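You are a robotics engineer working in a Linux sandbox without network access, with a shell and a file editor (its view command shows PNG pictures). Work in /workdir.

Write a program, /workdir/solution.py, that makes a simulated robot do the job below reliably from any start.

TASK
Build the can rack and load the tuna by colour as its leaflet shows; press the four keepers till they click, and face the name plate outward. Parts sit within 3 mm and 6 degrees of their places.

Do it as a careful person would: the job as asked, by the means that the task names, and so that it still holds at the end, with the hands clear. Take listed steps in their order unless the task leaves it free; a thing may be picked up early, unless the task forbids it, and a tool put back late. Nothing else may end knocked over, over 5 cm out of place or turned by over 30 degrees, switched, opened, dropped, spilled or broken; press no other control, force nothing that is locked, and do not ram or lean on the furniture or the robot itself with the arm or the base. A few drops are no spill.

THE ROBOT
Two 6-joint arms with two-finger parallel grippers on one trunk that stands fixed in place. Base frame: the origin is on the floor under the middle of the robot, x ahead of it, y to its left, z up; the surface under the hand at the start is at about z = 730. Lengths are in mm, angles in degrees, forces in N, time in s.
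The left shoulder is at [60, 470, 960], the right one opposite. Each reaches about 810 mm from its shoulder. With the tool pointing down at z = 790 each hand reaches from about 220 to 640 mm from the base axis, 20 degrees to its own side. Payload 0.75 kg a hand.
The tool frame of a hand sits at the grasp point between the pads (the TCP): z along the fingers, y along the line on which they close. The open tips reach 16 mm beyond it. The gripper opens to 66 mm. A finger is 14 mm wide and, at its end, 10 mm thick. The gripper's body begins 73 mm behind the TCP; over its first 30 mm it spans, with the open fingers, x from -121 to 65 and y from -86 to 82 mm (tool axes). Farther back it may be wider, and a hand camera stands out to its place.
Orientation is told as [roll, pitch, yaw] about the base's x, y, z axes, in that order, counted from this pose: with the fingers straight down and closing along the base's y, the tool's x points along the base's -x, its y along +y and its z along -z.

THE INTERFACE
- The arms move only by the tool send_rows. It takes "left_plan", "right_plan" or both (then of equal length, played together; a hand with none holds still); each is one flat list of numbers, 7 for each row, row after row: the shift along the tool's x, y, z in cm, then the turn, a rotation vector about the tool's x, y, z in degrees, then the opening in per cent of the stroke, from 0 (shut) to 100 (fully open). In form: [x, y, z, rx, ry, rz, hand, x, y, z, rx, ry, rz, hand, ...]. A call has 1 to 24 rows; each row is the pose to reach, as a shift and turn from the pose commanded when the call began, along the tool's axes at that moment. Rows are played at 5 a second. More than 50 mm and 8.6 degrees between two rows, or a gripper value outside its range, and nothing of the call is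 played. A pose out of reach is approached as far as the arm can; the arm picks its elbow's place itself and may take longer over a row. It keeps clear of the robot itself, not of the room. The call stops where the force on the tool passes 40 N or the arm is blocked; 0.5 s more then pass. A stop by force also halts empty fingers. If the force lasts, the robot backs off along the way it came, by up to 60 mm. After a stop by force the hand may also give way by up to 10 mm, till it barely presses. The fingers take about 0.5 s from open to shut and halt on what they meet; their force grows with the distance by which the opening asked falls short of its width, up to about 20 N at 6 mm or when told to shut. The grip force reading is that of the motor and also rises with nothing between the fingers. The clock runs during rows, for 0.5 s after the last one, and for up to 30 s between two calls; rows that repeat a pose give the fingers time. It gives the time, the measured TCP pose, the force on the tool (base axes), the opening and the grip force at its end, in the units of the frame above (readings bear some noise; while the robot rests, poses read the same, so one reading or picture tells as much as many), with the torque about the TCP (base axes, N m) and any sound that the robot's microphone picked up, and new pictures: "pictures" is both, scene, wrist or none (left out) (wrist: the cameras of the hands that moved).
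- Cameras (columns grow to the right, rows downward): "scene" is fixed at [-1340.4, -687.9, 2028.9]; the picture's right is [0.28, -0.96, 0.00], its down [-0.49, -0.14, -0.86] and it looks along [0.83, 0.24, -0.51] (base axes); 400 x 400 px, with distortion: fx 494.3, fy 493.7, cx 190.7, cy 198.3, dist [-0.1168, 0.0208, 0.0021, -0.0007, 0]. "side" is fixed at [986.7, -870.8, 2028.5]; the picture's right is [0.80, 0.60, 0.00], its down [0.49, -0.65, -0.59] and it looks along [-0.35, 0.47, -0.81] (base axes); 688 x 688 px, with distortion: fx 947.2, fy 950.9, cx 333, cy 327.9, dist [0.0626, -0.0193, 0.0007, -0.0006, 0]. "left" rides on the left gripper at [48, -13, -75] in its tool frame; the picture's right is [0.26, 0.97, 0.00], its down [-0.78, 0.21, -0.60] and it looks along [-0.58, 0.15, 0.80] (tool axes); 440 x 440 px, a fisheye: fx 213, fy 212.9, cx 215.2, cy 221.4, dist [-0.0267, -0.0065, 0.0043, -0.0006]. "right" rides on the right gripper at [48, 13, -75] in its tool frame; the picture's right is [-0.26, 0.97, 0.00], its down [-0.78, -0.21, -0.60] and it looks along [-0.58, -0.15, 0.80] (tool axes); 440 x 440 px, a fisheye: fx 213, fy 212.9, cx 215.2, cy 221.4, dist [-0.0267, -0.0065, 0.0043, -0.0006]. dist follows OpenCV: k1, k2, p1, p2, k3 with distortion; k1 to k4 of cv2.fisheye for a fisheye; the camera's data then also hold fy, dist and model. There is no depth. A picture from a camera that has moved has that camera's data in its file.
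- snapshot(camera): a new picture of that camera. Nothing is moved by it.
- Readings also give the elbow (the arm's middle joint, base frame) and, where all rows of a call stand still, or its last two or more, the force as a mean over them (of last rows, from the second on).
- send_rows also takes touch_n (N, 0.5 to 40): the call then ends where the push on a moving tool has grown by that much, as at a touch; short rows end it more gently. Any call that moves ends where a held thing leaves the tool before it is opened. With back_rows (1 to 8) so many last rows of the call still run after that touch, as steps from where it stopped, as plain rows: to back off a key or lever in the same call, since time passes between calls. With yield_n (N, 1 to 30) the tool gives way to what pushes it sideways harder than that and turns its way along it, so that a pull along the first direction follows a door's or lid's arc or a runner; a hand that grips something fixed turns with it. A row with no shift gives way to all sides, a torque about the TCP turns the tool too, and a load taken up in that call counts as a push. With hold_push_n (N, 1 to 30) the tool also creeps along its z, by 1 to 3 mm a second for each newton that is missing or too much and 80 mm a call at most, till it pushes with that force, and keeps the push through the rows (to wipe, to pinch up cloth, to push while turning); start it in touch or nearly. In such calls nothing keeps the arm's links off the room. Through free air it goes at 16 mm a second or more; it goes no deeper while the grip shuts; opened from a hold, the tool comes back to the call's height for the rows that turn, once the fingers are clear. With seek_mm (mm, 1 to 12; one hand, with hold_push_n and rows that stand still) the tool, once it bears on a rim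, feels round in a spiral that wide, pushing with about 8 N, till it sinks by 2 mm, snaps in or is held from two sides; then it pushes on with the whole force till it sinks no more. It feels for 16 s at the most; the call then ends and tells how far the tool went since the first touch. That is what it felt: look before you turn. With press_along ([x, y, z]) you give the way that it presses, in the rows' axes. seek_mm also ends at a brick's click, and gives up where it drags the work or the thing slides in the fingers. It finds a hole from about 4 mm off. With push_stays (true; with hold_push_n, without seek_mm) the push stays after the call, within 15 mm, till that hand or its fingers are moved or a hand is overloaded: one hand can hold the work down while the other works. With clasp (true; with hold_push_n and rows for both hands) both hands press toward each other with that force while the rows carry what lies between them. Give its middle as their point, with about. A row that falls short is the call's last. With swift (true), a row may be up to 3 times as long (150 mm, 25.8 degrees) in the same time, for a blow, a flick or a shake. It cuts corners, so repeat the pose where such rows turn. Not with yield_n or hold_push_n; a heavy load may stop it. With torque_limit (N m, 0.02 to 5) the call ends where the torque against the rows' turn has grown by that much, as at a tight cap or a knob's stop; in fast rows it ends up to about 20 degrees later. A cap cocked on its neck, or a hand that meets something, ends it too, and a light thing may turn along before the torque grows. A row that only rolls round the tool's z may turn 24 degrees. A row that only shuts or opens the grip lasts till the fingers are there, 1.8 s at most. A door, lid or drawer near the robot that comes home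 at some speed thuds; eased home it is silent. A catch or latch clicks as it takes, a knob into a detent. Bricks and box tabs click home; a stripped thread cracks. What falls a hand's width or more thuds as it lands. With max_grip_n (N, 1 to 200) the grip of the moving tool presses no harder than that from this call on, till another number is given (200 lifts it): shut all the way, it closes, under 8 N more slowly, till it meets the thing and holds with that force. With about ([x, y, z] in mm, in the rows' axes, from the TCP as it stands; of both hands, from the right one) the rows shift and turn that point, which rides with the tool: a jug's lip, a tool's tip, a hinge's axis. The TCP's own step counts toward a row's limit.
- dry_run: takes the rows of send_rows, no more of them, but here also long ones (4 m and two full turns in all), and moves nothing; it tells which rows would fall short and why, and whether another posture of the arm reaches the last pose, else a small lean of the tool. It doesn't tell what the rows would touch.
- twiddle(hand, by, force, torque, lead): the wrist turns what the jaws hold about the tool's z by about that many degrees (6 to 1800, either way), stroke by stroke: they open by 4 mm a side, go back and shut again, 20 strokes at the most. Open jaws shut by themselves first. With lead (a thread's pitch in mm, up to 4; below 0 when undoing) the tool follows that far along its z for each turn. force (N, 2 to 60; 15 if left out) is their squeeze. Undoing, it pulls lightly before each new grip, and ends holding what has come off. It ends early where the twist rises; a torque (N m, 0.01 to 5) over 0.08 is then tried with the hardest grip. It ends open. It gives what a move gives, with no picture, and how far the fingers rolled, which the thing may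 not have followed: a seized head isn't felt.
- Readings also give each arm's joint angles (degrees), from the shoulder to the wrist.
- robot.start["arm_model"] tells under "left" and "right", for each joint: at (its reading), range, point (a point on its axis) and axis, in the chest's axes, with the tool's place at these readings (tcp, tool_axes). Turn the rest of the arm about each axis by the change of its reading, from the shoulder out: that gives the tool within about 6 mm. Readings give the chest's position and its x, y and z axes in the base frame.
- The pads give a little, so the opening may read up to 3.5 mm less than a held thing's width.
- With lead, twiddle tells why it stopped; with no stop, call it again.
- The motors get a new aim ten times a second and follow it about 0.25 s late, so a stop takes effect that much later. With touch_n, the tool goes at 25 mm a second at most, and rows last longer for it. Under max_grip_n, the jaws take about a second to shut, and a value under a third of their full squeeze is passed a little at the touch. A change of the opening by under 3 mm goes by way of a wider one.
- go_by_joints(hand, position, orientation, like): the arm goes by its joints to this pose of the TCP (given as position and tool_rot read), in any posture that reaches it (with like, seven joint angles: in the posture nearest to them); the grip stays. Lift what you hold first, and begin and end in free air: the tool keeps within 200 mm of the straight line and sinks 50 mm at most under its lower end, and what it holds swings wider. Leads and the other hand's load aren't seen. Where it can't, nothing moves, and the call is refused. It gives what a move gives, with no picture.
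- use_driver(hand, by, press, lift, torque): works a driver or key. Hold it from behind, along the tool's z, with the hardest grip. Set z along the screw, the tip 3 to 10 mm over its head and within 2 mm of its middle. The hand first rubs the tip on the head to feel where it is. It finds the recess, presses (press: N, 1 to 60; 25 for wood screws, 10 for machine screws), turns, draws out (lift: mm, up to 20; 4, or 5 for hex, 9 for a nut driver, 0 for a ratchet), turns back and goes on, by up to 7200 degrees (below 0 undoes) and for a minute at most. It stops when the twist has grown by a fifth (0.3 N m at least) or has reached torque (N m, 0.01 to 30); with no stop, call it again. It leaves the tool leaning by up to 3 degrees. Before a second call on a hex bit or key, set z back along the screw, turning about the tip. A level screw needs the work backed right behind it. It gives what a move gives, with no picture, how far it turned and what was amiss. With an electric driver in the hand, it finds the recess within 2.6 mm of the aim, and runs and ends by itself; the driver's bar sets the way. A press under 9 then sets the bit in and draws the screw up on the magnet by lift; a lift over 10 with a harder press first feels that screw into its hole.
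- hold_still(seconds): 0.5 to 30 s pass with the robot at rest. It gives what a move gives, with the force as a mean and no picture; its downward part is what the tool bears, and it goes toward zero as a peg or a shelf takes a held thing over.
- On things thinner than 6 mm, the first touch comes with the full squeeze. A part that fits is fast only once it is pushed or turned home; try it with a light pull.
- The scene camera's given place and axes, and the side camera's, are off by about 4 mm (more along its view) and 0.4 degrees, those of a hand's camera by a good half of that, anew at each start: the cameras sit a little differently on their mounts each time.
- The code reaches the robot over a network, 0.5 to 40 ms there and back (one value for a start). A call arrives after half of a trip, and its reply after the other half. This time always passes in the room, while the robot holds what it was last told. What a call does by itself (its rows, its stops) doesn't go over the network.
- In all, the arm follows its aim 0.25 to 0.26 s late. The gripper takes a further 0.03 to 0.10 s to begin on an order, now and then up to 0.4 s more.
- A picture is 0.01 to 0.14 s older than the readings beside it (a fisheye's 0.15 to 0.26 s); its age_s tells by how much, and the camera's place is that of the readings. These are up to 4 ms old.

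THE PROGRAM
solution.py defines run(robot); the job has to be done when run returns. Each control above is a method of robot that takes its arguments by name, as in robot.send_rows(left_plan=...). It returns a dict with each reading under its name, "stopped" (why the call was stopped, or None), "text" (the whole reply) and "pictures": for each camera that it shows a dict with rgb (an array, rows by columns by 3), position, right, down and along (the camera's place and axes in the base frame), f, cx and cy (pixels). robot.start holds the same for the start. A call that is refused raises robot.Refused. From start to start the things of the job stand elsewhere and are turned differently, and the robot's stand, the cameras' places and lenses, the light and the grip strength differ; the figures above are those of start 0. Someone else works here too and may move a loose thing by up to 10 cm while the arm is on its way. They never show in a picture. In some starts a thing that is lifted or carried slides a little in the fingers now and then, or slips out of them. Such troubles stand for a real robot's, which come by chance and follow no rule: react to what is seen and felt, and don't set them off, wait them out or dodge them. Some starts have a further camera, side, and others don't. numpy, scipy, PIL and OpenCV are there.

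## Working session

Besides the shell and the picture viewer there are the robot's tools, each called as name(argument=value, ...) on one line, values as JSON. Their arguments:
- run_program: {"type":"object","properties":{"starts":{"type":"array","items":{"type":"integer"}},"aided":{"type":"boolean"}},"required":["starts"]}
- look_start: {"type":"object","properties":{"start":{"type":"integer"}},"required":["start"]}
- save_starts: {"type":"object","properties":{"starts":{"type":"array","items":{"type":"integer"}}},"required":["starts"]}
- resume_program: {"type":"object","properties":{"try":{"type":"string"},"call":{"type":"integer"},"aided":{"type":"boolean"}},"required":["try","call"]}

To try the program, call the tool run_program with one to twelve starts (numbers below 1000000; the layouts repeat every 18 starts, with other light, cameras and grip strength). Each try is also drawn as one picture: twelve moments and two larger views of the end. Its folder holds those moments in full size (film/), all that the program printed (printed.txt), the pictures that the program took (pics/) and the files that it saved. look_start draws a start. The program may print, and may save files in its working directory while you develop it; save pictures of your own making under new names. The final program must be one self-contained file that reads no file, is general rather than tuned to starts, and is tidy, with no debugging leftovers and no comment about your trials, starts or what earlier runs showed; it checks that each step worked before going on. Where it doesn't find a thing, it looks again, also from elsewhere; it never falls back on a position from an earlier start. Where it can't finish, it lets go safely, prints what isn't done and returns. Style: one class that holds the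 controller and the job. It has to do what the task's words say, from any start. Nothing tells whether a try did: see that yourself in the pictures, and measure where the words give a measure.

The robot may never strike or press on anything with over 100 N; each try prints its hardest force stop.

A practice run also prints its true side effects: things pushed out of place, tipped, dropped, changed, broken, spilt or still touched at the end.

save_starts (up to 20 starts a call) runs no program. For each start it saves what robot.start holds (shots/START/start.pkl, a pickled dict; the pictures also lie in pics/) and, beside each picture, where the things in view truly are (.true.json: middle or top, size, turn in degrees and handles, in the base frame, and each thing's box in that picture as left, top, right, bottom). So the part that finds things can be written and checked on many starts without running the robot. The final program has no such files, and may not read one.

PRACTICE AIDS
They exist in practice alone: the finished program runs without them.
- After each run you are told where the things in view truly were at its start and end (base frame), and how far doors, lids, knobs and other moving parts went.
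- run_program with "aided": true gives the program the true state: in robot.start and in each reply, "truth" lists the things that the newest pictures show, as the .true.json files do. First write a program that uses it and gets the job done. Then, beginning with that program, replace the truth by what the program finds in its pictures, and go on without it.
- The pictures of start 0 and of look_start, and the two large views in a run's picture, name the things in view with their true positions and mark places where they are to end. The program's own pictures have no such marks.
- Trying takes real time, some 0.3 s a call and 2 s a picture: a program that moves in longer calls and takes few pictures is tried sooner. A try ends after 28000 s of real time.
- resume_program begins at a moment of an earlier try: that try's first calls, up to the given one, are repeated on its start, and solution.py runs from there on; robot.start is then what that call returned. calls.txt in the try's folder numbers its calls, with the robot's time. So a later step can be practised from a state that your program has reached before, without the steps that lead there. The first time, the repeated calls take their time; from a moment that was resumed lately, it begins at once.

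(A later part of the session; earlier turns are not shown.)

```bash
cd /workdir && cat src/d_arm.py src/j1_belief.py
```

```text
# ---------------------------------------------------------------- the arms

STIFFNESS = np.array([1.2, 3.9, 3.7, 0.9, 1.5, 0.2])  # N m per degree
PITCHES = np.array([False, True, True, False, True, False])


def tool_pose(reply, name):
    axes = Rotation.from_euler('xyz', reply[name + '_tool_rot'], degrees=True).as_matrix() @ DOWN
    return pose(reply[name + '_position'], axes)


def new_arm(start, name):
    model = start['arm_model'][name]
    shoulder, elbow, wrist, tcp = np.array([*(model['point'][k] for k in (1, 3, 5)), model['tcp']])
    lengths = np.linalg.norm([elbow - shoulder, wrist - elbow, tcp - wrist], axis=1)
    return Record(name=name, shoulder=shoulder + start['chest position'], lengths=lengths)


def chain(arm, q):
    """The tool's pose, the joints' origins and their axes.

    The angles are heading, upper arm from the vertical, elbow bend, forearm roll, wrist pitch and tool roll.
    """
    axes, frames = np.eye(3), []
    for pitches, c, s in zip(PITCHES, np.cos(np.radians(q)).tolist(), np.sin(np.radians(q)).tolist()):
        axes = axes @ (((c, 0, s), (0, 1, 0), (-s, 0, c)) if pitches else ((c, -s, 0), (s, c, 0), (0, 0, 1)))
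        frames.append(axes)
    frames = np.array(frames)
    elbow, wrist, tcp = arm.shoulder + np.cumsum(frames[(1, 2, 5), :, 2] * arm.lengths[:, None], axis=0)
    origins = np.array([arm.shoulder, arm.shoulder, elbow, wrist, wrist, wrist])
    return pose(tcp, axes), origins, np.where(PITCHES[:, None], frames[..., 1], frames[..., 2])


def jacobian(arm, q):
    """The step of the tool per degree of each joint."""
    tool, origins, directions = chain(arm, q)
    return np.vstack([np.radians(np.cross(directions, tool[:3, 3] - origins)).T, directions.T])


def angles(arm, tool):
    """The joint angles for a tool pose, or for an array of them; a pose out of reach gives a straight elbow."""
    upper, fore, hand = arm.lengths
    x, y, z = np.moveaxis(tool[..., :3, 3] - hand * tool[..., :3, 2] - arm.shoulder, -1, 0)
    bend = np.arccos(np.clip((x * x + y * y + z * z - upper ** 2 - fore ** 2) / (2 * upper * fore), -1, 1))
    lean = np.arctan2(np.hypot(x, y), z) - np.arctan2(fore * np.sin(bend), upper + fore * np.cos(bend))
    heading = np.arctan2(y, x)
    u, v, w = np.moveaxis(tool[..., :3, :3], (-2, -1), (0, 1))
    u, v = u * np.cos(heading) + v * np.sin(heading), v * np.cos(heading) - u * np.sin(heading)
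    u, w = u * np.cos(lean + bend) - w * np.sin(lean + bend), w * np.cos(lean + bend) + u * np.sin(lean + bend)
    wrist = np.arctan2(v[2], u[2]), np.arccos(np.clip(w[2], -1, 1)), np.arctan2(w[1], -w[0])
    return np.degrees(np.stack([heading, lean, bend, *wrist], axis=-1))


def margins(q):
    return np.minimum(q - (-130, -90, 5, -175, 2, -175), (130, 81, 164, 175, 125, 175) - q)


def usable(q):
    return margins(q).min() > 0


def strain(q, lenience=0.0):
    """0 for an easy posture, more near the joints' limits or a straight wrist, inf where too little is to spare."""
    spare = margins(q) - (8, 3, 8, 8, 8, 8)
    near = np.maximum(0, 1 - spare / (20, 5, 20, 20, 20, 20))
    return np.where(spare.min(axis=-1) > -lenience, near.sum(axis=-1) + 3 * near[..., 2] ** 4, np.inf)


def lag(arm, q):
    """How far its own weight drags each joint off its aim, and how far friction holds it back either way."""
    tool, origins, directions = chain(arm, q)
    elbow, wrist, tip = (np.cross(place - origins, directions)[:, 2] / 1000 for place in (origins[2], origins[4], tool[:3, 3]))
    sag = elbow * (0, 0.73, 0, 0, 0, 0) + wrist * (0, 0.2, 2.05, 0, 0, 0) + tip * (0, 1.71, 0, 2.35, 1.47, 0)
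    return sag, np.array([0.28, 0.07 + 0.59 * abs(sag[1]), 0.43, 0.13, 0.12, 0.32])


def give(arm, q, force, at):
    """How far each joint yields to a force (N) on this point."""
    _, origins, directions = chain(arm, q)
    return (np.cross(at - origins, force) * directions).sum(axis=1) / 1000 / STIFFNESS


def paced(arm, corners, speed):
    """Postures along straight lines between the corners, for rows of up to `speed` mm that ease in and out."""
    path = []
    for a, b in zip(corners, corners[1:]):
        steps = np.array([jacobian(arm, q) @ (b - a) for q in np.linspace(a, b, 5)])
        size = np.linalg.norm(steps.reshape(-1, 2, 3), axis=2) * (1, 5.2)
        weights = np.ones(int(size.max() / speed) + 2)
        weights[[0, -1]] = 0.5
        path += [a + (b - a) * share for share in np.cumsum(weights) / weights.sum()]
    return path


# ---------------------------------------------------------------- the job

JOINT_ERROR = (0.7, 0.7, 0.9, 2.0, 1.5, 1.3)  # one sigma of what the joints' readings hide
WOBBLE = np.repeat([0.7, 0.18], 3)  # of what is left at the tool, which changes with the posture
FIT_ERROR = np.repeat([0.2, 0.15], 3)
PASS = 3.5  # the least that it costs to pass a part from hand to hand
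SLACKS = ((0.4, 0.6), (3, 6), (7, 20))
TOUR = [((-110, 0), 35, 0), ((-60, -280), 10, 0), ((-120, -430), 15, 0), ((100, -420), 15, 0), ((100, -210), 15, 0),
        ((100, 270), 15, 0), ((-80, 280), 10, 0)]  # spots of the mat, with the tilt and heading of the look
ROUND = [((x, y), tilt, heading) for tilt, heading in ((25, -40), (10, 0), (30, 40)) for y in (0, -240, -460, 240, 440) for x in (-100, 100)]


class Job:
    """Keeps one Kalman filter of the arms' hidden errors and the parts' poses, drives the arms, builds the rack.

    Arms and parts are bodies: each has a pose `local` to its `parent` and a `slot` in the covariance.
    """

    def __init__(self, robot):
        self.robot = robot
        self.random = np.random.default_rng(0)
        self.cov = np.zeros((0, 0))
        self.kinds = {kind.name: kind for kind in (plinth_kind(), side_kind(), rod_kind(), can_kind(), keeper_kind(), plate_kind())}
        self.parts = []
        self.fixtures = [Record(shape=furniture(), parent=None, local=np.eye(4))]
        self.plinth = self.mat = None
        self.unexplored = np.zeros((0, 4))  # balls beside the mat, in its frame, where no picture has shown free space
        self.places = leaflet()
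        self.clicks = 0
        self.arms = [self.take_arm(name) for name in ('left', 'right')]

    # ------------------------------------------------------------ what is believed

    def allot(self, sigma):
        n = len(self.cov)
        self.cov = np.pad(self.cov, (0, 6))
        self.cov[n:, n:] = np.diag(np.square(sigma))
        return slice(n, n + 6)

    def take_arm(self, name):
        start = self.robot.start
        arm = new_arm(start, name)
        vars(arm).update(slot=self.allot(WOBBLE), joint_slot=self.allot(JOINT_ERROR), local=np.eye(4), offsets=np.zeros(6),
                         q=angles(arm, tool_pose(start, name)), way=np.zeros(6), trim=np.zeros(6), aim=None, in_step=False, readings=start[name + '_joint angles'],
                         side=1 if name == 'left' else -1, grip=OPEN, width=start[name + '_width'], load=None,
                         mount=stated_mount(start, name), balance=np.ones(3, np.float32))
        self.calibrate(arm, start['pictures'][name])
        return arm

    def calibrate(self, arm, picture):
        """Correct the camera's place on the hand by where it sees the open fingers."""
        at = inv(arm.mount)
        root = spread(np.eye(4), (2.5, 2.5, 3.5), 0.2, at[:3, 3])
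        fit = fit_shape(new_view(picture), finger_outline(arm.width, arm.side), at, root @ root.T)
        arm.calibrated = fit.share > 0.75
        if arm.calibrated:
            arm.mount = inv(fit.at)

    def hand_at(self, arm, q):
        """Where the tool truly is when the joints read q."""
        return chain(arm, q + arm.offsets)[0] @ arm.local

    def joints(self, arm, tool):
        return angles(arm, tool @ inv(arm.local)) - arm.offsets

    def where(self, body):
        if body is None:
            return np.eye(4)
        return self.hand_at(body, body.q) if body in self.arms else self.where(body.parent) @ body.local

    def sway(self, body, point):
        """The step of the body at this point for each unit of the filter's state."""
        if body is None:
            return np.zeros((6, len(self.cov)))
        at = self.where(body)
        steps = self.sway(None if body in self.arms else body.parent, point)
        steps[:, body.slot] = spread(at, 1, 1, point)
        if body in self.arms:
            steps[:, body.joint_slot] = spread(pose(at[:3, 3]), 1, 1, point) @ jacobian(body, body.q + body.offsets)
        return steps

    def believe(self, part, parent, at, shift, angle, frame=None):
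        """Begin anew with a part: it is at `at`, give or take so much along and about the frame's axes."""
        local = inv(self.where(parent)) @ at
        part.parent, part.local = parent, pose(local[:3, 3], turn(turn_vector(local)))
        self.cov[part.slot] = self.cov[:, part.slot] = 0
        self.loosen(part, shift, angle, frame)

    def loosen(self, part, shift, angle, frame=None):
        root = spread(np.eye(4) if frame is None else inv(self.where(part)) @ frame, shift, angle, np.zeros(3))
        self.cov[part.slot, part.slot] += root @ root.T

    def add_part(self, kind, at, shift, angle):
        part = Record(slot=self.allot(np.zeros(6)), kind=kind, shape=kind.shape, colour=None, place=None, share=0.0, misses=0, failures=0, tried=[], inspected=False, lost=False, handled=False, home=None)
        self.believe(part, None, at, shift, angle, pose(at[:3, 3]))
        self.parts.append(part)
        return part

    def things(self, *skipped):
        """Shape and pose of all that is known to stand or lie about."""
        return [(body.shape, self.where(body)) for body in self.fixtures + self.parts if body not in skipped and body.parent not in self.arms]

    def picture(self, arm):
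        reply = self.robot.snapshot(camera=arm.name)
        self.listen(reply)
        view = new_view(reply['pictures'][arm.name])
        hide_fingers(view, arm.mount, arm.width)
        if self.mat:
            spots = apply(inv(self.camera(arm)) @ self.where(self.mat), self.mat.kind.spots)
            rows, cols = cells(view, project(view, spots))
            rgb = view.rgb[rows, cols][view.free[rows, cols] & ~hidden(spots, self.screens(arm, self.mat))] + 1
            if len(rgb) > 40:
                greener = rgb[np.argsort(rgb[:, 1] / rgb[:, 0])][int(0.5 * len(rgb)):int(0.85 * len(rgb))]
                arm.balance = MAT_RGB / np.median(greener, axis=0)
        view.arm, view.rgb = arm, view.rgb * arm.balance
        if self.mat:
            self.unexplored = self.unexplored[~bare(view, apply(inv(self.camera(arm)), self.clutter()[:-1, :3]))]
        return view

    def clutter(self):
        """Balls where other people's things may stand."""
        return np.vstack([moved(self.where(self.mat), self.unexplored), np.zeros(4)])

    def camera(self, arm):
        return self.where(arm) @ arm.mount

    def screens(self, arm, part):
        """What may hide the part from this arm's camera, in the camera's frame."""
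        other, back = self.other(arm), inv(self.camera(arm))
        things = self.things(part) + [(hand_shape(round(other.width)), self.where(other))]
        things += [(hand.load.shape, self.where(hand.load)) for hand in self.arms if hand.load not in (None, part)]
        return [(shape, back @ at) for shape, at in things]

    def other(self, arm):
        return self.arms[arm is self.arms[0]]

    def match(self, view, part):
        """Fit the part where it is expected."""
        camera, at = self.camera(view.arm), self.where(part)
        slope = np.kron(np.eye(2), camera[:3, :3].T) @ (self.sway(part, at[:3, 3]) - self.sway(view.arm, at[:3, 3]))
        expected, at = slope @ self.cov @ slope.T + np.diag(FIT_ERROR ** 2), inv(camera) @ at
        fit = fit_shape(view, part.shape, at, expected, self.screens(view.arm, part))
        vars(fit).update(step=gap(fit.at, at), slope=slope, expected=expected, state=self.cov)
        if part.kind.grasps and np.linalg.norm(fit.step[:3]) > 15 and self.taken(part.kind, camera @ fit.at, part):
            fit.merit = 0.0
        return fit

    def observe(self, view, part, slacks=((0, 0),)):
        """Find the part and learn from that. None: it is out of view; False: it isn't there.

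        While its fit is poor, each of the slacks (mm, degrees) is tried by which it may have slid, in the fingers or where it lies.
        """
        before, fits = self.cov, []
        for shift, angle in slacks:
            self.cov = before.copy()
            if part.parent in self.arms:
                grip = self.where(part.parent) @ pose(PAD)
                self.loosen(part, np.multiply(shift, (1, 0.2, 1)), np.multiply(angle, (0.2, 1, 0.2)), grip)
            else:
                self.loosen(part, np.multiply(shift, (1, 1, 0.5)), np.multiply(angle, (0.3, 0.3, 0.4)), pose(self.where(part)[:3, 3]))
            fits.append(self.match(view, part))
            fits[-1].merit -= 0.07 * (len(fits) - 1) + (fits[-1].seen < part.kind.least)
            if fits[0].seen < part.kind.least or fits[-1].merit > part.kind.sure + 0.1:
                break
        fit = max(fits, key=lambda fit: fit.merit)
        if fit.merit < part.kind.match:
            self.cov = fits[0].state
            return None if fits[0].seen < part.kind.least else False
        gain = fit.state @ fit.slope.T @ np.linalg.inv(fit.expected)
        step, cov = gain @ fit.step, fit.state - gain @ (fit.expected - fit.cov) @ gain.T
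        self.cov, part.share = (cov + cov.T) / 2, fit.share
        for body in self.arms + self.parts:
            body.local = body.local @ pose(step[body.slot][:3], turn(step[body.slot][3:]))
        for arm in self.arms:
            arm.offsets = arm.offsets + step[arm.joint_slot]
        return True
```

```bash
cd /workdir && cat src/c_view.py
```

```text
# ---------------------------------------------------------------- finding shapes in a picture

BINS = 12
HUES = {'red': (355, 0.38), 'yellow': (54, 0.38), 'green': (122, 0.2), 'blue': (218, 0.22)}  # with the least saturation
MAT_RGB = np.float32([115, 120, 88])  # pictures are balanced to this


def new_view(picture):
    """One picture of a hand's fisheye camera. Poses that go with it are in the camera's frame."""
    rgb = picture['rgb'].astype(np.float32)
    focal, centre = np.array([picture['f'], picture['fy']]), np.array([picture['cx'], picture['cy']])
    rows, cols = np.indices(rgb.shape[:2])
    free = np.hypot(cols - centre[0], rows - centre[1]) < focal[0]
    free[[0, 1, 2, -3, -2, -1]] = free[:, [0, 1, 2, -3, -2, -1]] = False
    return Record(rgb=rgb, focal=focal, centre=centre, dist=picture['dist'], free=free, kept={})


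def lens(view, angle):
    square, (k1, k2, k3, k4) = angle * angle, view.dist
    return 1 + square * (k1 + square * (k2 + square * (k3 + square * k4)))


def project(view, points):
    r = np.hypot(points[..., 0], points[..., 1]) + 1e-9
    angle = np.minimum(np.arctan2(r, points[..., 2]), 1.6)
    return view.centre + view.focal * points[..., :2] * (angle * lens(view, angle) / r)[..., None]


def rays(view, pixels):
    xy = (np.asarray(pixels, float) - view.centre) / view.focal
    angle = r = np.linalg.norm(xy, axis=-1, keepdims=True) + 1e-9
    for _ in range(6):
        angle = r / lens(view, angle)
    return np.concatenate([np.sin(angle) * xy / r, np.cos(angle)], axis=-1)


def sample(image, pixels):
    p = pixels.astype(np.float32)
    return cv2.remap(image, p[..., 0], p[..., 1], cv2.INTER_LINEAR, borderMode=cv2.BORDER_REPLICATE)


def cells(view, pixels):
    """The rows and columns nearest to the pixels."""
    return tuple(np.clip((pixels[..., 1 - k] + 0.5).astype(int), 0, view.free.shape[k] - 1) for k in (0, 1))


def channel(view, look):
    """Per pixel: the channel's gradient (x, y), the gradient that counts as a clear edge, and its value."""
    if look not in view.kept:
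        rgb = cv2.GaussianBlur(view.rgb, (0, 0), 0.6)
        top, low = rgb.max(axis=2), rgb.min(axis=2)
        value = {'red': rgb[..., 0], 'white': rgb[..., 2], 'black': -top, 'dark': -top - 260 * (top - low) / (top + 40),
                 'colour': top - low, 'green': rgb @ np.float32([-1, 1.5, -0.5])}[look]
        gx, gy = (cv2.Scharr(value, cv2.CV_32F, *d) / 32 for d in ((1, 0), (0, 1)))
        clear = 1.0 + 0.03 * cv2.GaussianBlur(top if look in ('colour', 'green') else np.abs(value), (0, 0), 2)
        view.kept[look] = np.dstack([gx, gy, clear, value])
    return view.kept[look]


def painted(view, look, pixels):
    """Which of the pixels have a colour that a thing of this look may have."""
    rgb = view.rgb[cells(view, pixels)] / MAT_RGB[1]
    level, chroma = rgb.max(axis=-1), np.ptp(rgb, axis=-1)
    pale, grey = chroma < 0.25 * level + 0.017, chroma < 0.15 * level + 0.035
    return {'white': pale & (level > 0.93), 'dark': grey & (level < 1.08), 'black': level < 0.83}.get(look, ~pale)


def bare(view, points):
    """Which of the points show against the mat or the pale table, so that nothing stands there."""
    red, green, _ = cv2.split(cv2.GaussianBlur(view.rgb, (0, 0), 1.0))
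    ground = view.free & (green > 0.85 * red) & (green > 0.45 * MAT_RGB[1])
    return cv2.erode(ground.astype(np.uint8), np.ones((5, 5)))[cells(view, project(view, points))] > 0


def label_colour(view, kind, at, others):
    """The colour of the kind's label where it faces the camera, if that is one it may show to that side."""
    points, normals = apply(at, kind.label[:, 0]), kind.label[:, 1] @ at[:3, :3].T
    rows, cols = cells(view, project(view, points))
    shown = ((normals * unit(points)).sum(axis=1) < -0.2) & view.free[rows, cols] & ~hidden(points, others)
    if shown.sum() < 12:
        return None
    hue, tint, level = cv2.cvtColor(view.rgb[None, rows[shown], cols[shown]], cv2.COLOR_RGB2HSV)[0].T
    votes = {name: np.mean((np.abs(wrap(hue - middle)) < 20) & (tint > least)) for name, (middle, least) in HUES.items()}
    votes['white'] = np.mean((tint < 0.2) & (level > 0.9 * MAT_RGB[1])) - 0.5
    name = max(kind.colours, key=votes.get)
    return name if votes[name] > 0.3 and kind.colours[name] @ inv(at)[:3, 3] >= 0 else None


def edge_maps(view, look, blur):
    """For each gradient direction, how near (0 to 1) a clear edge of that direction is."""
    if (look, blur) not in view.kept:
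        gx, gy, clear, _ = cv2.split(channel(view, look))
        size = np.hypot(gx, gy) + 1e-6
        strength = size ** 2 / (size ** 2 + (1.5 * clear) ** 2) * view.free
        disc = cv2.getStructuringElement(cv2.MORPH_ELLIPSE, (2 * (blur // 2) + 1,) * 2)
        maps = []
        for angle in np.arange(BINS) * 2 * np.pi / BINS:
            along = (gx * math.cos(angle) + gy * math.sin(angle)) / size
            match = np.clip((along - 0.85) / 0.11, 0, 1) * strength
            maps.append(cv2.GaussianBlur(cv2.dilate(match, disc), (0, 0), 0.6 * blur))
        view.kept[look, blur] = np.array(maps)
    return view.kept[look, blur]


def visible(view, shape, at, others):
    """Point, span and bright side (zero if unknown) of the shape's edges that are in view."""
    eye = inv(at)[:3, 3]
    point, span, face, other, bright = edges_from(shape, eye).transpose(1, 0, 2)
    to_eye = unit(eye - point)
    a, b = (face * to_eye).sum(axis=1), (other * to_eye).sum(axis=1)
    outline = (a * b < 0) & ~bright.any(axis=1)
    bright = np.where(outline[:, None], -(face + other), bright)
    keep = np.where((face == other).all(axis=1), a > 0.25, np.maximum(a, b) > 0.03)
    keep &= bright.any(axis=1) | (np.minimum(a, b) > 0.15)
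    points = apply(at, point)
    keep &= view.free[cells(view, project(view, points))]
    keep[keep] = ~hidden(points[keep], [(shape, at), *others])
    outline &= keep
    beyond, look = apply(at, point[outline] - bright[outline]), shape.look.replace('black', 'dark')
    alike = [thing for thing in others if thing[0].look.replace('black', 'dark') == look]
    plain = ~hidden(2 * beyond, [(shape, at), *alike])
    if look == 'white':
        plain &= hidden(900 * unit(beyond), [thing for thing in others if thing[0].look in ('green', 'red', 'dark')])
    bright[outline] *= plain[:, None]
    return np.stack([point, span, bright], 1)[keep]


def linearise(view, rows, at):
    """Pixels, normals (to the bright side), weights and pixel shifts per step of the pose."""
    point, span, bright = (rows @ at[:3, :3].T).transpose(1, 0, 2)
    pixel = project(view, point + at[:3, 3])
    slope = np.stack([project(view, point + at[:3, 3] + 0.01 * d) - pixel for d in (X, Y, Z)], 2) * 100
    along = np.einsum('nij,nj->ni', slope, span)
    normal = unit(along[:, ::-1] * (1, -1))
    normal[np.einsum('ni,nij,nj->n', normal, slope, bright) < 0] *= -1
    weight = np.minimum(np.linalg.norm(along, axis=1) / 4, 1.5)
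    return pixel, normal, weight, np.concatenate([slope, np.radians(np.cross(point[:, None], slope))], 2)


def offsets(view, look, pixel, normal, signed, reach):
    """How far along each normal the best edge lies, and how clear it is (0 to 1)."""
    steps = np.arange(-reach - 0.5, reach + 0.6, 0.5)
    line = pixel[:, None] + steps[:, None] * normal[:, None]
    side = normal[:, None, ::-1] * (1, -1)
    field = sum(sample(channel(view, look), line + k * side) for k in (-1, 0, 1)) / 3
    rise = (field[..., :2] * normal[:, None]).sum(axis=2)
    rise = np.where(signed[:, None], rise, np.abs(rise))
    straight = rise > 0.8 * np.linalg.norm(field[..., :2], axis=2)
    power = np.maximum(rise, 0) / field[..., 2] * straight * view.free[cells(view, line)]
    peak = (rise[:, 1:-1] >= rise[:, :-2]) & (rise[:, 1:-1] > rise[:, 2:])
    merit = peak * np.sqrt(power[:, 1:-1]) * np.exp(-(steps[1:-1] / reach) ** 2)
    k, n = merit.argmax(axis=1) + 1, np.arange(len(pixel))
    before, top, after = rise[n, k - 1], rise[n, k], rise[n, k + 1]
    fine = np.clip(0.5 * (before - after) / np.minimum(before - 2 * top + after, -1e-6), -0.5, 0.5)
    return steps[k] + 0.5 * fine, np.clip(power[n, k] - 0.3, 0, 1) * (merit.max(axis=1) > 0)


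def likely_poses(view, look, rows, at, root):
    """The best poses within the one-sigma steps `root` around `at`, by coarse-to-fine sampling of edge maps."""
    random = np.random.default_rng(0)
    pixel, normal, weight, jac = linearise(view, rows, at)
    pick = random.choice(len(rows), 128, p=weight / weight.sum())
    pixel, normal, jac, signed = pixel[pick], normal[pick], jac[pick] @ root, rows[pick, 2].any(axis=1)
    power, basis = np.linalg.eigh(np.einsum('nij,nik->jk', jac, jac) / len(pick))
    size, jac = np.sqrt(np.maximum(power, 1e-9)), jac @ basis
    if size[-1] < 0.8:
        return [at]
    bins = np.round(np.arctan2(normal[:, 1], normal[:, 0]) * BINS / (2 * np.pi)).astype(int) % BINS
    best, width = np.zeros((1, 6)), np.full(6, 1.3)
    for blur in [b for b in (8, 4) if size[-1] > 1.2 * b] + [2, 2]:
        count = 3000 if len(best) == 1 else 1200
        tried = best[np.arange(count) % len(best)] + random.normal(size=(count, 6)) * width
        tried[:len(best)] = best
        r, c = cells(view, pixel + (tried @ jac.reshape(-1, 6).T).reshape(count, -1, 2))
        maps = edge_maps(view, look, blur)
        hit = maps[bins, r, c]
        hit[:, ~signed] = 0.5 * np.maximum(hit[:, ~signed], maps[bins[~signed] - BINS // 2, r[:, ~signed], c[:, ~signed]])
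        ranked = tried[np.argsort(0.006 * (tried ** 2).sum(axis=1) - hit.mean(axis=1))[:400]]
        best = ranked[distinct(ranked * size, blur, 8)]
        width = np.minimum(0.6, 0.5 * blur / size)
    return [at] + [nudged(at, root @ basis @ step) for step in best[:3]]


def distinct(ranked, apart, count):
    """The indices of the first rows that lie so far apart from each other."""
    left, chosen = np.ones(len(ranked), bool), []
    while left.any() and len(chosen) < count:
        chosen.append(left.argmax())
        left &= np.linalg.norm(ranked - ranked[chosen[-1]], axis=1) > apart
    return chosen


def refine(view, shape, at, prior, stiff, others):
    """The nearest fit: its pose, the `share` of the `seen` edge length (pixels) that matches, its covariance."""
    for number, reach in enumerate((4.0, 3.0, 2.0, 2.0)):
        if number % 2 == 0:
            rows = visible(view, shape, at, others)
            if len(rows) < 8:
                return Record(at=at, share=0.0, seen=0.0, merit=0.0)
        signed = rows[:, 2].any(axis=1)
        pixel, normal, weight, jac = linearise(view, rows, at)
        miss, clear = offsets(view, shape.look, pixel, normal, signed, reach)
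        jac = np.einsum('ni,nij->nj', normal, jac)
        weight = weight * np.where(signed, 1, 0.3)
        step, pull = np.zeros(6), stiff @ gap(prior, at)
        for scale in (reach, 0.5 * reach, 0.3 * reach, 0.3 * reach):
            w = weight * clear / (1 + ((miss - jac @ step) / scale) ** 2) ** 2
            info = jac.T @ (w[:, None] * jac) + stiff
            step = np.linalg.solve(info, jac.T @ (w * miss) + pull)
        at = nudged(at, step)
    matched, off = weight * clear * np.exp(-(miss - jac @ step) ** 4), gap(prior, at)
    share, longest = matched.sum() / weight.sum(), np.ptp(shape.corners, axis=0).argmax()
    along = (rows[:, 0, longest] - shape.middle[longest]) / np.ptp(shape.corners[:, longest])
    fifths = np.clip(5 * along + 2.5, 0, 4).astype(int)
    found, shown = (np.bincount(fifths, amounts, 5) for amounts in (matched, weight))
    inside = painted(view, shape.look, pixel + (3 if shape.look == 'dark' else 1.5) * normal)
    return Record(at=at, share=share, seen=4 * weight.sum(), cov=np.linalg.inv(info), merit=share - 0.003 * off @ stiff @ off,
                  weakest=((found + 0.2) / (shown + 0.2)).min(), whole=found.min() > 0.6,
                  paint=(weight * signed) @ inside / (weight @ signed + 1e-6))


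def fit_shape(view, shape, at, cov, others=()):
    """Fit the shape, which is expected at `at` with this covariance, behind the `others`."""
    rows = visible(view, shape, at, others)
    starts = likely_poses(view, shape.look, rows, at, np.linalg.cholesky(cov)) if len(rows) >= 8 else [at]
    return max((refine(view, shape, start, at, np.linalg.inv(cov), others) for start in starts),
               key=lambda fit: fit.merit)


def in_view(view, shape, at, others):
    """The share of the shape's corners that nothing hides."""
    corners = apply(at, shape.corners)
    return np.mean(view.free[cells(view, project(view, corners))] & ~hidden(corners, others))


def masked(view, things):
    """The view without the pixels that show one of the things."""
    rows, cols = (np.arange(2, size, 4) for size in view.free.shape)
    covered = hidden(800 * rays(view, np.dstack(np.meshgrid(cols, rows)).reshape(-1, 2)), things)
    covered = cv2.resize(covered.reshape(len(rows), -1).astype(np.uint8), view.free.shape[::-1])
    return Record(**{**vars(view), 'free': view.free & (covered == 0), 'kept': {}})


def sweep(view, shape, rest, camera, floor, count, tumbled):
    """Rough poses, best first, in which the shape may rest like this anywhere in the view; if tumbled, aslant on other things.

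    Edge pixels are paired with level edges of the shape at random, and the best pairings are improved.
    A guess is a row of x and y (where it shows against the ground), yaw, two tilts and a lift.
    `floor` gives the height of the ground at places, and nan where no part is looked for.
    """
    random, (eye, top) = np.random.default_rng(0), np.split(camera[:3, 3], [2])
    _, _, clear, value = cv2.split(channel(view, shape.look))
    value = cv2.GaussianBlur(value, (0, 0), 1.2)
    slope = np.dstack([cv2.Scharr(value, cv2.CV_32F, *d) / 32 for d in ((1, 0), (0, 1))])
    strong = view.free & (np.linalg.norm(slope, axis=2) > clear)
    pixels, normals = np.argwhere(strong)[:, ::-1], unit(slope[strong])
    sights = rays(view, np.stack([pixels, pixels + normals[:, ::-1] * (1, -1)], 1)) @ camera[:3, :3].T
    sights = sights[painted(view, shape.look, pixels + 1.5 * normals) & (sights[:, 0, 2] < -0.7)]
    sights = sights[..., :2] / -sights[..., 2:]
    sights = sights[np.isfinite(floor(eye + sights[:, 0] * (top - TABLE - 30)))] @ (1, 1j)
    if len(sights) == 0:
        return []

    def laid(guesses):
        ats, ground = turns(guesses[:, 2:3] * Z) @ turns(guesses[:, 3:] * (1, 1, 0)), floor(guesses)
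        ats[:, 2, 3] = ground + np.abs(guesses[:, 5])
        ats[:, :2, 3] = eye + (guesses[:, :2] - eye) * ((top - ats[:, 2, 3]) / (top - ground))[:, None]
        return ats

    edges, inward = resting_edges(shape, rest, random)
    number = 40000 if tumbled else 5000
    chosen, sights = random.choice(np.flatnonzero(inward), number), sights[random.integers(len(sights), size=number)]
    tilt = tumbled * random.normal(size=(number, 3)) * (13, 13, 0)
    lift = tumbled * random.exponential(20, number) - np.minimum(0, turns(tilt)[:, 2, :3] @ apply(rest, shape.corners).T).min(axis=1)
    point = np.einsum('nij,nj->ni', turns(tilt)[:, :3, :3], edges[chosen, 0])
    heading, depth = np.exp(1j * np.angle((sights[:, 1] - sights[:, 0]) * -1j / inward[chosen])), top - TABLE - 8
    place = (sights[:, 0] * (depth - lift - point[:, 2]) - (point @ (1, 1j, 0)) * heading) * depth / (depth - lift)
    tried = np.column_stack([eye + np.c_[place.real, place.imag], np.angle(heading, deg=True), tilt[:, :2], lift])
    image, swing = np.dstack([value, 5 * clear, view.free.astype(np.float32)]), 150 / shape.radius
    steps = np.array([2, 2, swing, *(tumbled * np.array([3, 3, 5]))])
    for width, keep in [(2.0, 150), (1.2, 100)] * tumbled + [(2.0, 60), (1.2, 40), (0.6, 25), (0.0, count)]:
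        score = np.concatenate([contrast(view, image, edges[:96], camera, laid(tried[k:k + 5000])) for k in range(0, len(tried), 5000)])
        order = np.argsort(-score)[:1500]
        order = order[distinct(tried[order] * (1, 1, 0.3 / swing, 0.3, 0.3, 0.3), 8 if width else 14, keep)]
        best = tried[order]
        tried = np.vstack([best, np.repeat(best, 30, axis=0) + random.normal(size=(30 * len(best), 6)) * width * steps])
    return list(laid(best)[score[order] > 0.3] @ rest)


def resting_edges(shape, rest, random):
    """The edges, shuffled, that show from above; and for the level ones, the way to their bright side as x + iy."""
    edges = shape.edges[random.permutation(len(shape.edges))] @ rest[:3, :3].T
    edges = edges[edges[:, 2:4, 2].max(axis=1) > -0.3]
    edges[:, 0] += rest[:3, 3]
    for top in (2, 3) if shape.look == 'white' else ():
        lit = (edges[:, top, 2] > 0.9) & (edges[:, 5 - top, 2] < 0.5)
        edges[lit, 2:] = np.stack([edges[lit, top], edges[lit, 5 - top], -edges[lit, 5 - top]], 1)
    _, span, face, other, bright = edges.transpose(1, 0, 2)
    inward = np.where(bright.any(axis=1)[:, None], bright - bright[:, 2:] * face, -face - other) @ (1, 1j, 0)
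    return edges, inward * (np.abs(unit(span)[:, 2]) < 0.3) * (np.abs(inward) > 0.3)


def contrast(view, image, edges, camera, ats):
    """For each of the poses: how much brighter the picture is inside the edges than outside."""
    point, _, face, other, bright = edges.transpose(1, 0, 2)
    eye = np.einsum('nji,nj->ni', ats[:, :3, :3], camera[:3, 3] - np.nan_to_num(ats[:, :3, 3]))
    a, b = (eye @ normal.T - (point * normal).sum(axis=1) for normal in (face, other))
    marked = bright.any(axis=1)
    facing = np.where(marked, a > 0, a * b < 0)
    inward = unit(np.where(marked[:, None], bright, -(face + other)))
    to_camera = (ats[:, :3, :3].transpose(0, 2, 1) @ camera[:3, :3]).astype(np.float32)
    inner, outer = (sample(image, project(view, (point + k * inward - eye[:, None]).astype(np.float32) @ to_camera))
                    for k in (1.6, -3.5))
    counted = facing * inner[..., 2] * outer[..., 2]
    score = (counted * np.tanh((inner[..., 0] - outer[..., 0]) / inner[..., 1])).sum(axis=1)
    return np.isfinite(ats[:, 2, 3]) * score / (np.maximum(counted.sum(axis=1), 0.6 * facing.sum(axis=1)) + 2)
```

```bash
cd /workdir && cat dev/ed.py dev/state.py dev/p2.py dev/ke.py; ls runs/015_start130 | head -30
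```

```text
def sub(path, old, new):
    path='/workdir/src/'+path+'.py' if '/' not in path else path
    s=open(path).read(); assert s.count(old)==1,(path,old[:50],s.count(old)); open(path,'w').write(s.replace(old,new))
def span(path, a, b, new):
    path='/workdir/src/'+path+'.py' if '/' not in path else path
    s=open(path).read(); i=s.index(a); j=s.index(b,i) if b else len(s); open(path,'w').write(s[:i]+new+s[j:])
exec(open('/workdir/dev/tools.py').read()); exec(open('/workdir/dev/cand.py').read())
def getstate(run,n,fresh=True):
    run=glob.glob('/workdir/runs/'+run+'*')[0]; job=Job.__new__(Job); vars(job).update(pickle.load(open(run+'/state%02d.pkl'%n,'rb'))[0]); job.robot=None
    if fresh:
        job.kinds={k.name:k for k in (plinth_kind(),side_kind(),rod_kind(),can_kind(),keeper_kind(),plate_kind())}
        for p in job.parts: p.kind=job.kinds.get(p.kind.name,p.kind)
    return job
def name(p): return '%s%d'%(p.kind.name,p.slot.start//6)
def step(s): return '%s%s%s c%.1f p%s sk%.0f'%(s.arm.name[0].upper(),apply(s.grasp.tool,PAD).round().astype(int),s.grasp.tool[:3,2].round(1),s.cost,getattr(s,'play',''),np.linalg.norm(turn_vector(inv(s.symmetry@s.grasp.tool)@s.tool)) if hasattr(s,'symmetry') else 0)
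def getview(run,job,n):
    run=glob.glob('/workdir/runs/'+run+'*')[0]
    if run not in _OBS: _OBS[run]=pickle.load(open(run+'/obs.pkl','rb'))
    d=_OBS[run][1][n]; files=sorted(f for f in glob.glob(run+'/p/*.png') if not os.path.basename(f).startswith('000'))
    for a,b in zip(job.arms,pickle.loads(d.job).arms): vars(a).update(vars(b))
    rgb=cv2.imread(files[n-1])[...,::-1].astype(np.float32)*d.balance
    return Record(rgb=rgb.astype(np.float32),focal=d.focal,centre=d.centre,dist=d.dist,free=np.unpackbits(d.free)[:440*440].reshape(440,440)>0,kept={},arm=job.arms[d.name=='right'])
_OBS={}
exec(open('/workdir/dev/world.py').read())
for n in map(int,sys.argv[1:]):
    job=world(n); out=[]; t0=time.time()
    for place in leaflet():
        t=time.time(); c=[p for p in job.parts if p.kind.name==place.name and p.parent is None and place.colour in (None,p.colour)]
        pl=job.plan(c,place)
        if pl: p=pl[0].part; out.append('%s:%s%.0f'%(place.name[:2],''.join(s.arm.name[0] for s in pl[:-1]).upper(),sum(s.cost for s in pl))+''.join('/%.0f'%k if k>1 else '' for k in [np.linalg.norm(turn_vector(inv(s.symmetry@s.grasp.tool)@s.tool)) for s in (pl[0],pl[-1])]))
        else: p=c[0]; out.append('%s:NONE(%d,%d)'%(place.name[:2],sum(len(job.stations(a,p,job.where(p),p.kind.grasps,LOOSE)) for a in job.arms),sum(len(job.stations(a,p,job.where(job.plinth)@place.local,p.kind.grasps,p.kind.setting)) for a in job.arms)))
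        if time.time()-t>3: out[-1]+='[%.0fs]'%(time.time()-t)
        job.leave_stand(p); job.believe(p,job.plinth,job.where(job.plinth)@place.local,1,1)
    print(n,'%.0fs'%(time.time()-t0),*out,flush=True)
import sys,glob,re
for f in sorted(g for a in sys.argv[2:] for g in glob.glob('/workdir/runs/'+a+'*/log.txt')):
    on=False; out=''; last=''; n=0
    for l in open(f):
        w=l.split()
        if len(w)<4: continue
        if w[3]=='put':
            if out: print(out[:210])
            on=sys.argv[1] in w[4]; out=''
            if on: m=re.search(r'(#\d+)\w+ (\w)\[(.*?)\](\(.*?\)) c(\S+) play(\S+)',l); out='%s %s %s %s%s%s c%s p%s:'%(f.split('/')[3][-3:],w[0],*m.groups()); last=''; n=0
        elif on and w[3]=='check' and 'vs place' in l: last=re.search(r'vs place (\(.*?\))(\(.*?\))',l)
        elif on and w[3]=='seat':
            m=re.search(r'left \((\S+) (\S+) (\S+)\).*push (\d+)',l)
            if not n and last: out+=' ang'+last[2]
            n+=1; out+=' %s%.0f'%('|%s>'%last[1].split()[1] if int(m[4])<6 and last else '>',float(m[3]))
        elif on and 'snap' in l: out+='*'
        elif on and 'pop' in l: out+='POP'
        elif w[3] in('plan','fill'): on=False
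    if out: print(out[:210])
calls.txt
end.pkl
film
film.png
log.txt
obs.pkl
p
pics
printed.txt
rec.pkl
solution.py
state00.pkl
state01.pkl
state02.pkl
state03.pkl
state04.pkl
state05.pkl
state06.pkl
state07.pkl
state08.pkl
state09.pkl
```

```bash
cd /workdir && cat src/e_hand.py | head -40; cat dev/world.py; cat dev/t.py
```

```text
# ---------------------------------------------------------------- the hands (tool frame)

OPEN = 66.0
PAD, TIP = np.array([3.5, 0.0, 7.0]), 15.7  # the middle of the grip; how far the fingers reach
FINGER = (  # convex pieces, as x, depth behind the pad's face, z
    [(x, t, 14.5) for x in (-1.1, 8.5) for t in (0, 2.3)]
    + [(-17, 4, -30), (-17, 21, -30), (18, 4, -30), (18, 21, -30), (-27, 6, -57), (-27, 25, -57), (24, 6, -57), (24, 26, -57)],
    [(x, t, z) for t in (5.5, 27) for x, z in ((19, -38), (29, -51), (31, -57), (29, -63), (24, -76), (-22, -76), (-27, -57))])


def finger(points, width, side):
    return (np.asarray(points, float) + (-0.3, width / 2, 1.2)) * (1, side, 1)


def stated_mount(reply, name):
    picture = reply['pictures'][name]
    axes = Rotation.from_matrix(np.array([picture[k] for k in ('right', 'down', 'along')]).T).as_matrix()
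    return inv(tool_pose(reply, name)) @ pose(picture['position'], axes)


def finger_outline(width, far):
    """The dark edges that the fingers show to their own camera, from which finger `far` is the farther."""
    shape = new_shape('black')
    for side in (-1, 1):
        lines = [((-1.9, 0.2, 12.6), (-23.7, 6.2, -48), (1, 1, 0)), ((0.8, 0, 14.5), (6.6, 0, 14.5), (0, 1, -1)),
                 ((9, 3.2, 12.3), (15.8, 17, -21.1), (-1, -1, 0))]
        if side == far:
            lines += [((13, 7.1, -57.4), (19, 7.1, -57.4), (0, 0, -1)), ((8.3, 4.7, -33), (10.4, 5.8, -44), (1, 0, 0))]
        for a, b, bright in lines:
            add_line(shape, finger(a, width, side), finger(b, width, side), X - Z, X - Z, np.multiply(bright, (1, side, 1)))
    return add_block(shape, (0, 0, -200), (1, 1, -199))


def hide_fingers(view, mount, width):
    """Take the hand's own fingers and rail out of the view's free pixels."""
    mask = np.zeros(view.free.shape, np.uint8)
    for piece, side in itertools.product(FINGER, (-1, 1)):
        corners = apply(inv(mount), finger(piece, width, side))
exec(open('/workdir/dev/tools.py').read()); exec(open('/workdir/dev/mock.py').read())
COL={(-162,-189):'green',(-162,-251):'blue',(-162,-313):'red',(-162,-375):'green',(-52,-189):'yellow',(-52,-251):'red',(-52,-313):'blue',(-52,-375):'yellow'}
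def world(n):
    m=Mock(n); job=Job(m); T=m.start['truth']; p=[t for t in T if t['name']=='bamboo plinth'][0]; c=np.array(p['centre'])
    job.plinth=job.add_part(job.kinds['plinth'],pose((c[0],c[1],762),yaw=p['yaw']+90),1,1)
    if n==3: c=c+(-20,14,0)
    job.mat=job.add_part(mat_kind(),pose((c[0]-42,c[1]-3,742)),1,1); job.fixtures.append(Record(shape=surroundings(),parent=job.mat,local=np.eye(4)))
    def add(name,x,y,yaw=0,rest=0,z=742,col=None):
        K=job.kinds[name]; q=job.add_part(K,pose((c[0]+x,c[1]+y,z),yaw=yaw)@K.rests[rest],1,1); q.colour=col
        if K.stand: job.fixtures.append(Record(shape=K.stand,parent=q,local=np.eye(4)))
    for x in (28,80): add('side',x,282,-90)
    for x in (-178,-138,-98,-58): add('rod',x,282)
    add('plate',-161,0,col='blue')
    for (x,y),col in COL.items(): add('can',x,y,col=col)
    r=np.random.default_rng(n)
    for k,(x,y,z) in enumerate(((25,-240,742),(-80,-460,730),(-205,-100,742),(110,-440,730))): add('keeper',x,y,r.uniform(0,360),(0,0,0,n%3)[k],z)
    return job


# ---- dev tail
import pickle, time, traceback, os
ONLY = None
STATE = None
DROP = {}
CAP = 800
#CONFIG
T0 = time.time()
class Tap:
    def __init__(s, robot):
        s.r, s.start, s.Refused, s.rec, s.t, s.truth, s.pics = robot, robot.start, robot.Refused, [], 0, {}, 0
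    def __getattr__(s, name):
        def call(**k):
            if len(s.rec) > CAP: raise RuntimeError('cap')
            reply = getattr(s.r, name)(**k)
            s.rec.append((name, k, {a: ({c: {e: f for e, f in d.items() if e != 'rgb'} for c, d in b.items()} if a == 'pictures' and b else b) for a, b in reply.items()}))
            s.t = reply.get('time', s.t); s.last = reply if 'time' in reply else getattr(s, 'last', None)
            if name == 'snapshot': s.pics += 1; s.truth = reply.get('truth') or []
            extra = [l for l in reply.get('text', '').split('\n') if any(w in l.lower() for w in ('sound', 'click', 'thud', 'heard', 'short', 'reach'))]
            if reply.get('stopped') or extra: log('!! %s %s %s' % (name, reply.get('stopped'), extra))
            return reply
        return call
LOG = Record(f=None, depth=0, job=None, hook=None)
def log(text):
    r = LOG.job.robot
    LOG.f.write('%3d p%-3d %4.0fs %s%s\n' % (len(r.rec), r.pics, r.t, ' ' * LOG.depth, text)); LOG.f.flush()
def v(a, n=1): return '(' + ' '.join('%.*f' % (n, x) for x in np.ravel(a)) + ')'
def tag(x):
    if isinstance(x, Record):
        if hasattr(x, 'grasp'): return '%s[%s]%s c%.1f play%s' % (x.arm.name[0].upper(), v(apply(x.grasp.tool, PAD), 0), v(x.grasp.tool[:3, 2]), x.cost, getattr(x, 'play', ''))
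        if hasattr(x, 'kind'): return '%s%d' % (x.kind.name, x.slot.start // 6)
        if hasattr(x, 'shoulder'): return x.name[0].upper()
        if hasattr(x, 'number'): return '#%d%s' % (x.number, x.name)
        if hasattr(x, 'rgb'): return 'view'
        return getattr(x, 'name', 'rec')
    if isinstance(x, list): return '[' + ', '.join(map(tag, x[:4])) + ']' if x and not isinstance(x[0], (np.ndarray, tuple)) else '[%d]' % len(x)
    if isinstance(x, np.ndarray): return v(x[:3, 3] if x.shape == (4, 4) else x, 0)
    if isinstance(x, float): return '%.1f' % x
    return '' if callable(x) else str(x)
WORDS = {'side': 'stepped side', 'rod': 'collared rod', 'can': 'tuna', 'plate': 'name plate', 'plinth': 'plinth'}
def state(job, part):
    at = job.where(part); out = 'share %.2f' % part.share
    if part.parent in job.arms: out += ' held ' + v(gap(inv(part.local), part.grip0)) if hasattr(part, 'grip0') else ''
    place = getattr(job, 'current', None)
    if place is not None and job.plinth:
        rel = inv(job.goal(place)) @ at
        if np.linalg.norm(rel[:3, 3]) < 60: out += ' vs place ' + ''.join(map(v, misfit(part.kind, rel)))
    truth = job.robot.truth or []; mid = apply(at, part.shape.middle)
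    same = [t for t in truth if WORDS.get(part.kind.name, '?') in t['name'] and 'centre' in t]; pl = [t for t in truth if 'plinth' in t['name']]
    if same:
        t = min(same, key=lambda t: np.linalg.norm(mid - t['centre'])); err = mid - t['centre']
        if pl: err = err - (apply(job.where(job.plinth), (0, 0, -10)) - pl[0]['centre'])
        out += ' err%s %s tilt %s' % ('P' if pl else '', v(err), t.get('tilt'))
    return out
def wrap_method(name, after=None, before=False):
    f = getattr(Job, name)
    def g(self, *a, **k):
        if before: log('%s %s' % (name, ' '.join(map(tag, a)))); LOG.depth += 1
        t0 = time.process_time(); out = f(self, *a, **k)
        if before: LOG.depth -= 1
        text = after(self, out, *a) if after else ''
        if text is not None: log('%s%s -> %s %s%s' % (name, '' if before else ' ' + ' '.join(map(tag, a[:2])), tag(out), text, ' [%.0fs cpu]' % (time.process_time() - t0) if time.process_time() - t0 > 8 else ''))
        if LOG.hook: LOG.hook(self, name, out, a)
        return out
    setattr(Job, name, g)
def after_grab(job, out, part, step):
    if out: part.grip0 = inv(part.local)
    return 'width %.1f' % step.arm.width
def force(job, arm): return 'F' + v(job.robot.last[arm.name + '_wrist_force'], 0)
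_fill = Job.fill
def fill(job, place):
    if ONLY is not None and place.number not in ONLY: return True
    job.current = place
    if not place.part:
        pickle.dump(({k: x for k, x in vars(job).items() if k != 'robot'}, len(job.robot.rec)), open('state%02d.pkl' % place.number, 'wb'))
    return _fill(job, place)
Job.fill = fill
for n in ('fill', 'put', 'hand_over', 'pick', 'inspect', 'look_over', 'press', 'set_down', 'review', 'find_plinth', 'finish'):
    if hasattr(Job, n): wrap_method(n, lambda *a: None, True)
wrap_method('grab', after_grab)
wrap_method('plan'); wrap_method('lose'); wrap_method('forget')
wrap_method('discover', lambda j, o, *a: ' '.join('%s%s%.2f' % (p.colour or '', v(j.where(p)[:3, 3], 0), p.share) for p in o) if o else None)
wrap_method('check', lambda j, o, arm, part, *a: state(j, part) + ''.join(' MISS' + tag(m) for m in a if m.misses))
wrap_method('seat', lambda j, o, arm, tools, *a: 'left ' + v(apply(j.where(arm), PAD) - apply(tools[-1], PAD)) + force(j, arm) + ' push %.0f' % a[0])
wrap_method('judge', lambda j, o, arm, part, place: 'OK' if place.part else 'REJECTED')
for n in ('travel', 'glide'): wrap_method(n, lambda j, o, *a: None if o else '')
wrap_method('synchronise', lambda j, o, arm: None if arm.in_step else 'NOT IN STEP')
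OBS, VIEWS, CUR = [], {}, Record(part=None)
_fit, _match, _picture = fit_shape, Job.match, Job.picture
def fit_shape(view, shape, at, cov, others=()):
    f = _fit(view, shape, at, cov, others)
    if CUR.part: OBS.append(Record(pic=LOG.job.robot.pics, call=len(LOG.job.robot.rec), tag=tag(CUR.part), shape=shape, at=at, cov=cov, others=[(s, a.astype(np.float32)) for s, a in others], fit=Record(**vars(f))))
    return f
def match(s, view, part):
    CUR.part = part; o = _match(s, view, part); CUR.part = None; return o
def picture(s, arm):
    v = _picture(s, arm)
    VIEWS[s.robot.pics] = Record(focal=v.focal, centre=v.centre, dist=v.dist, free=np.packbits(v.free), balance=arm.balance, camera=s.camera(arm), name=arm.name, parts=[(tag(p), p.shape, s.where(p)) for p in s.parts],
        job=pickle.dumps(Record(arms=[Record(q=a.q, local=a.local, offsets=a.offsets, mount=a.mount, width=a.width) for a in s.arms])))
    return v
Job.match, Job.picture = match, picture
_put = Job.put
def put(s, part, place, step):
    by = DROP.pop(place.number, None)
    if by is not None:
        arm = part.parent; s.travel(arm, shifted(s.where(arm), np.array(by, float))); log('TEST DROP'); s.set_grip(arm, OPEN); s.set_grip(arm, 0)
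        return False
    return _put(s, part, place, step)
Job.put = put
def run(robot):
    LOG.f = open('log.txt', 'w'); tap = Tap(robot)
    if STATE:
        job = Job.__new__(Job); vars(job).update(pickle.load(open(STATE, 'rb'))[0]); job.robot = tap
    else: job = Job(tap)
    LOG.job = job
    try:
        if STATE: job.survey = lambda: True
        job.work(); job.finish()
    except Exception:
        log(traceback.format_exc())
    finally:
        pickle.dump((robot.start, tap.rec), open('rec.pkl', 'wb')); pickle.dump((OBS, VIEWS), open('obs.pkl', 'wb'))
        if job.plinth: pickle.dump([(tag(p), p.colour, p.place and p.place.number, job.where(p)) for p in job.parts], open('end.pkl', 'wb'))
    print('done', sum(p.part is not None for p in job.places), len(tap.rec), 'cpu %.0f wall %.0f' % (time.process_time(), time.time() - T0))
```

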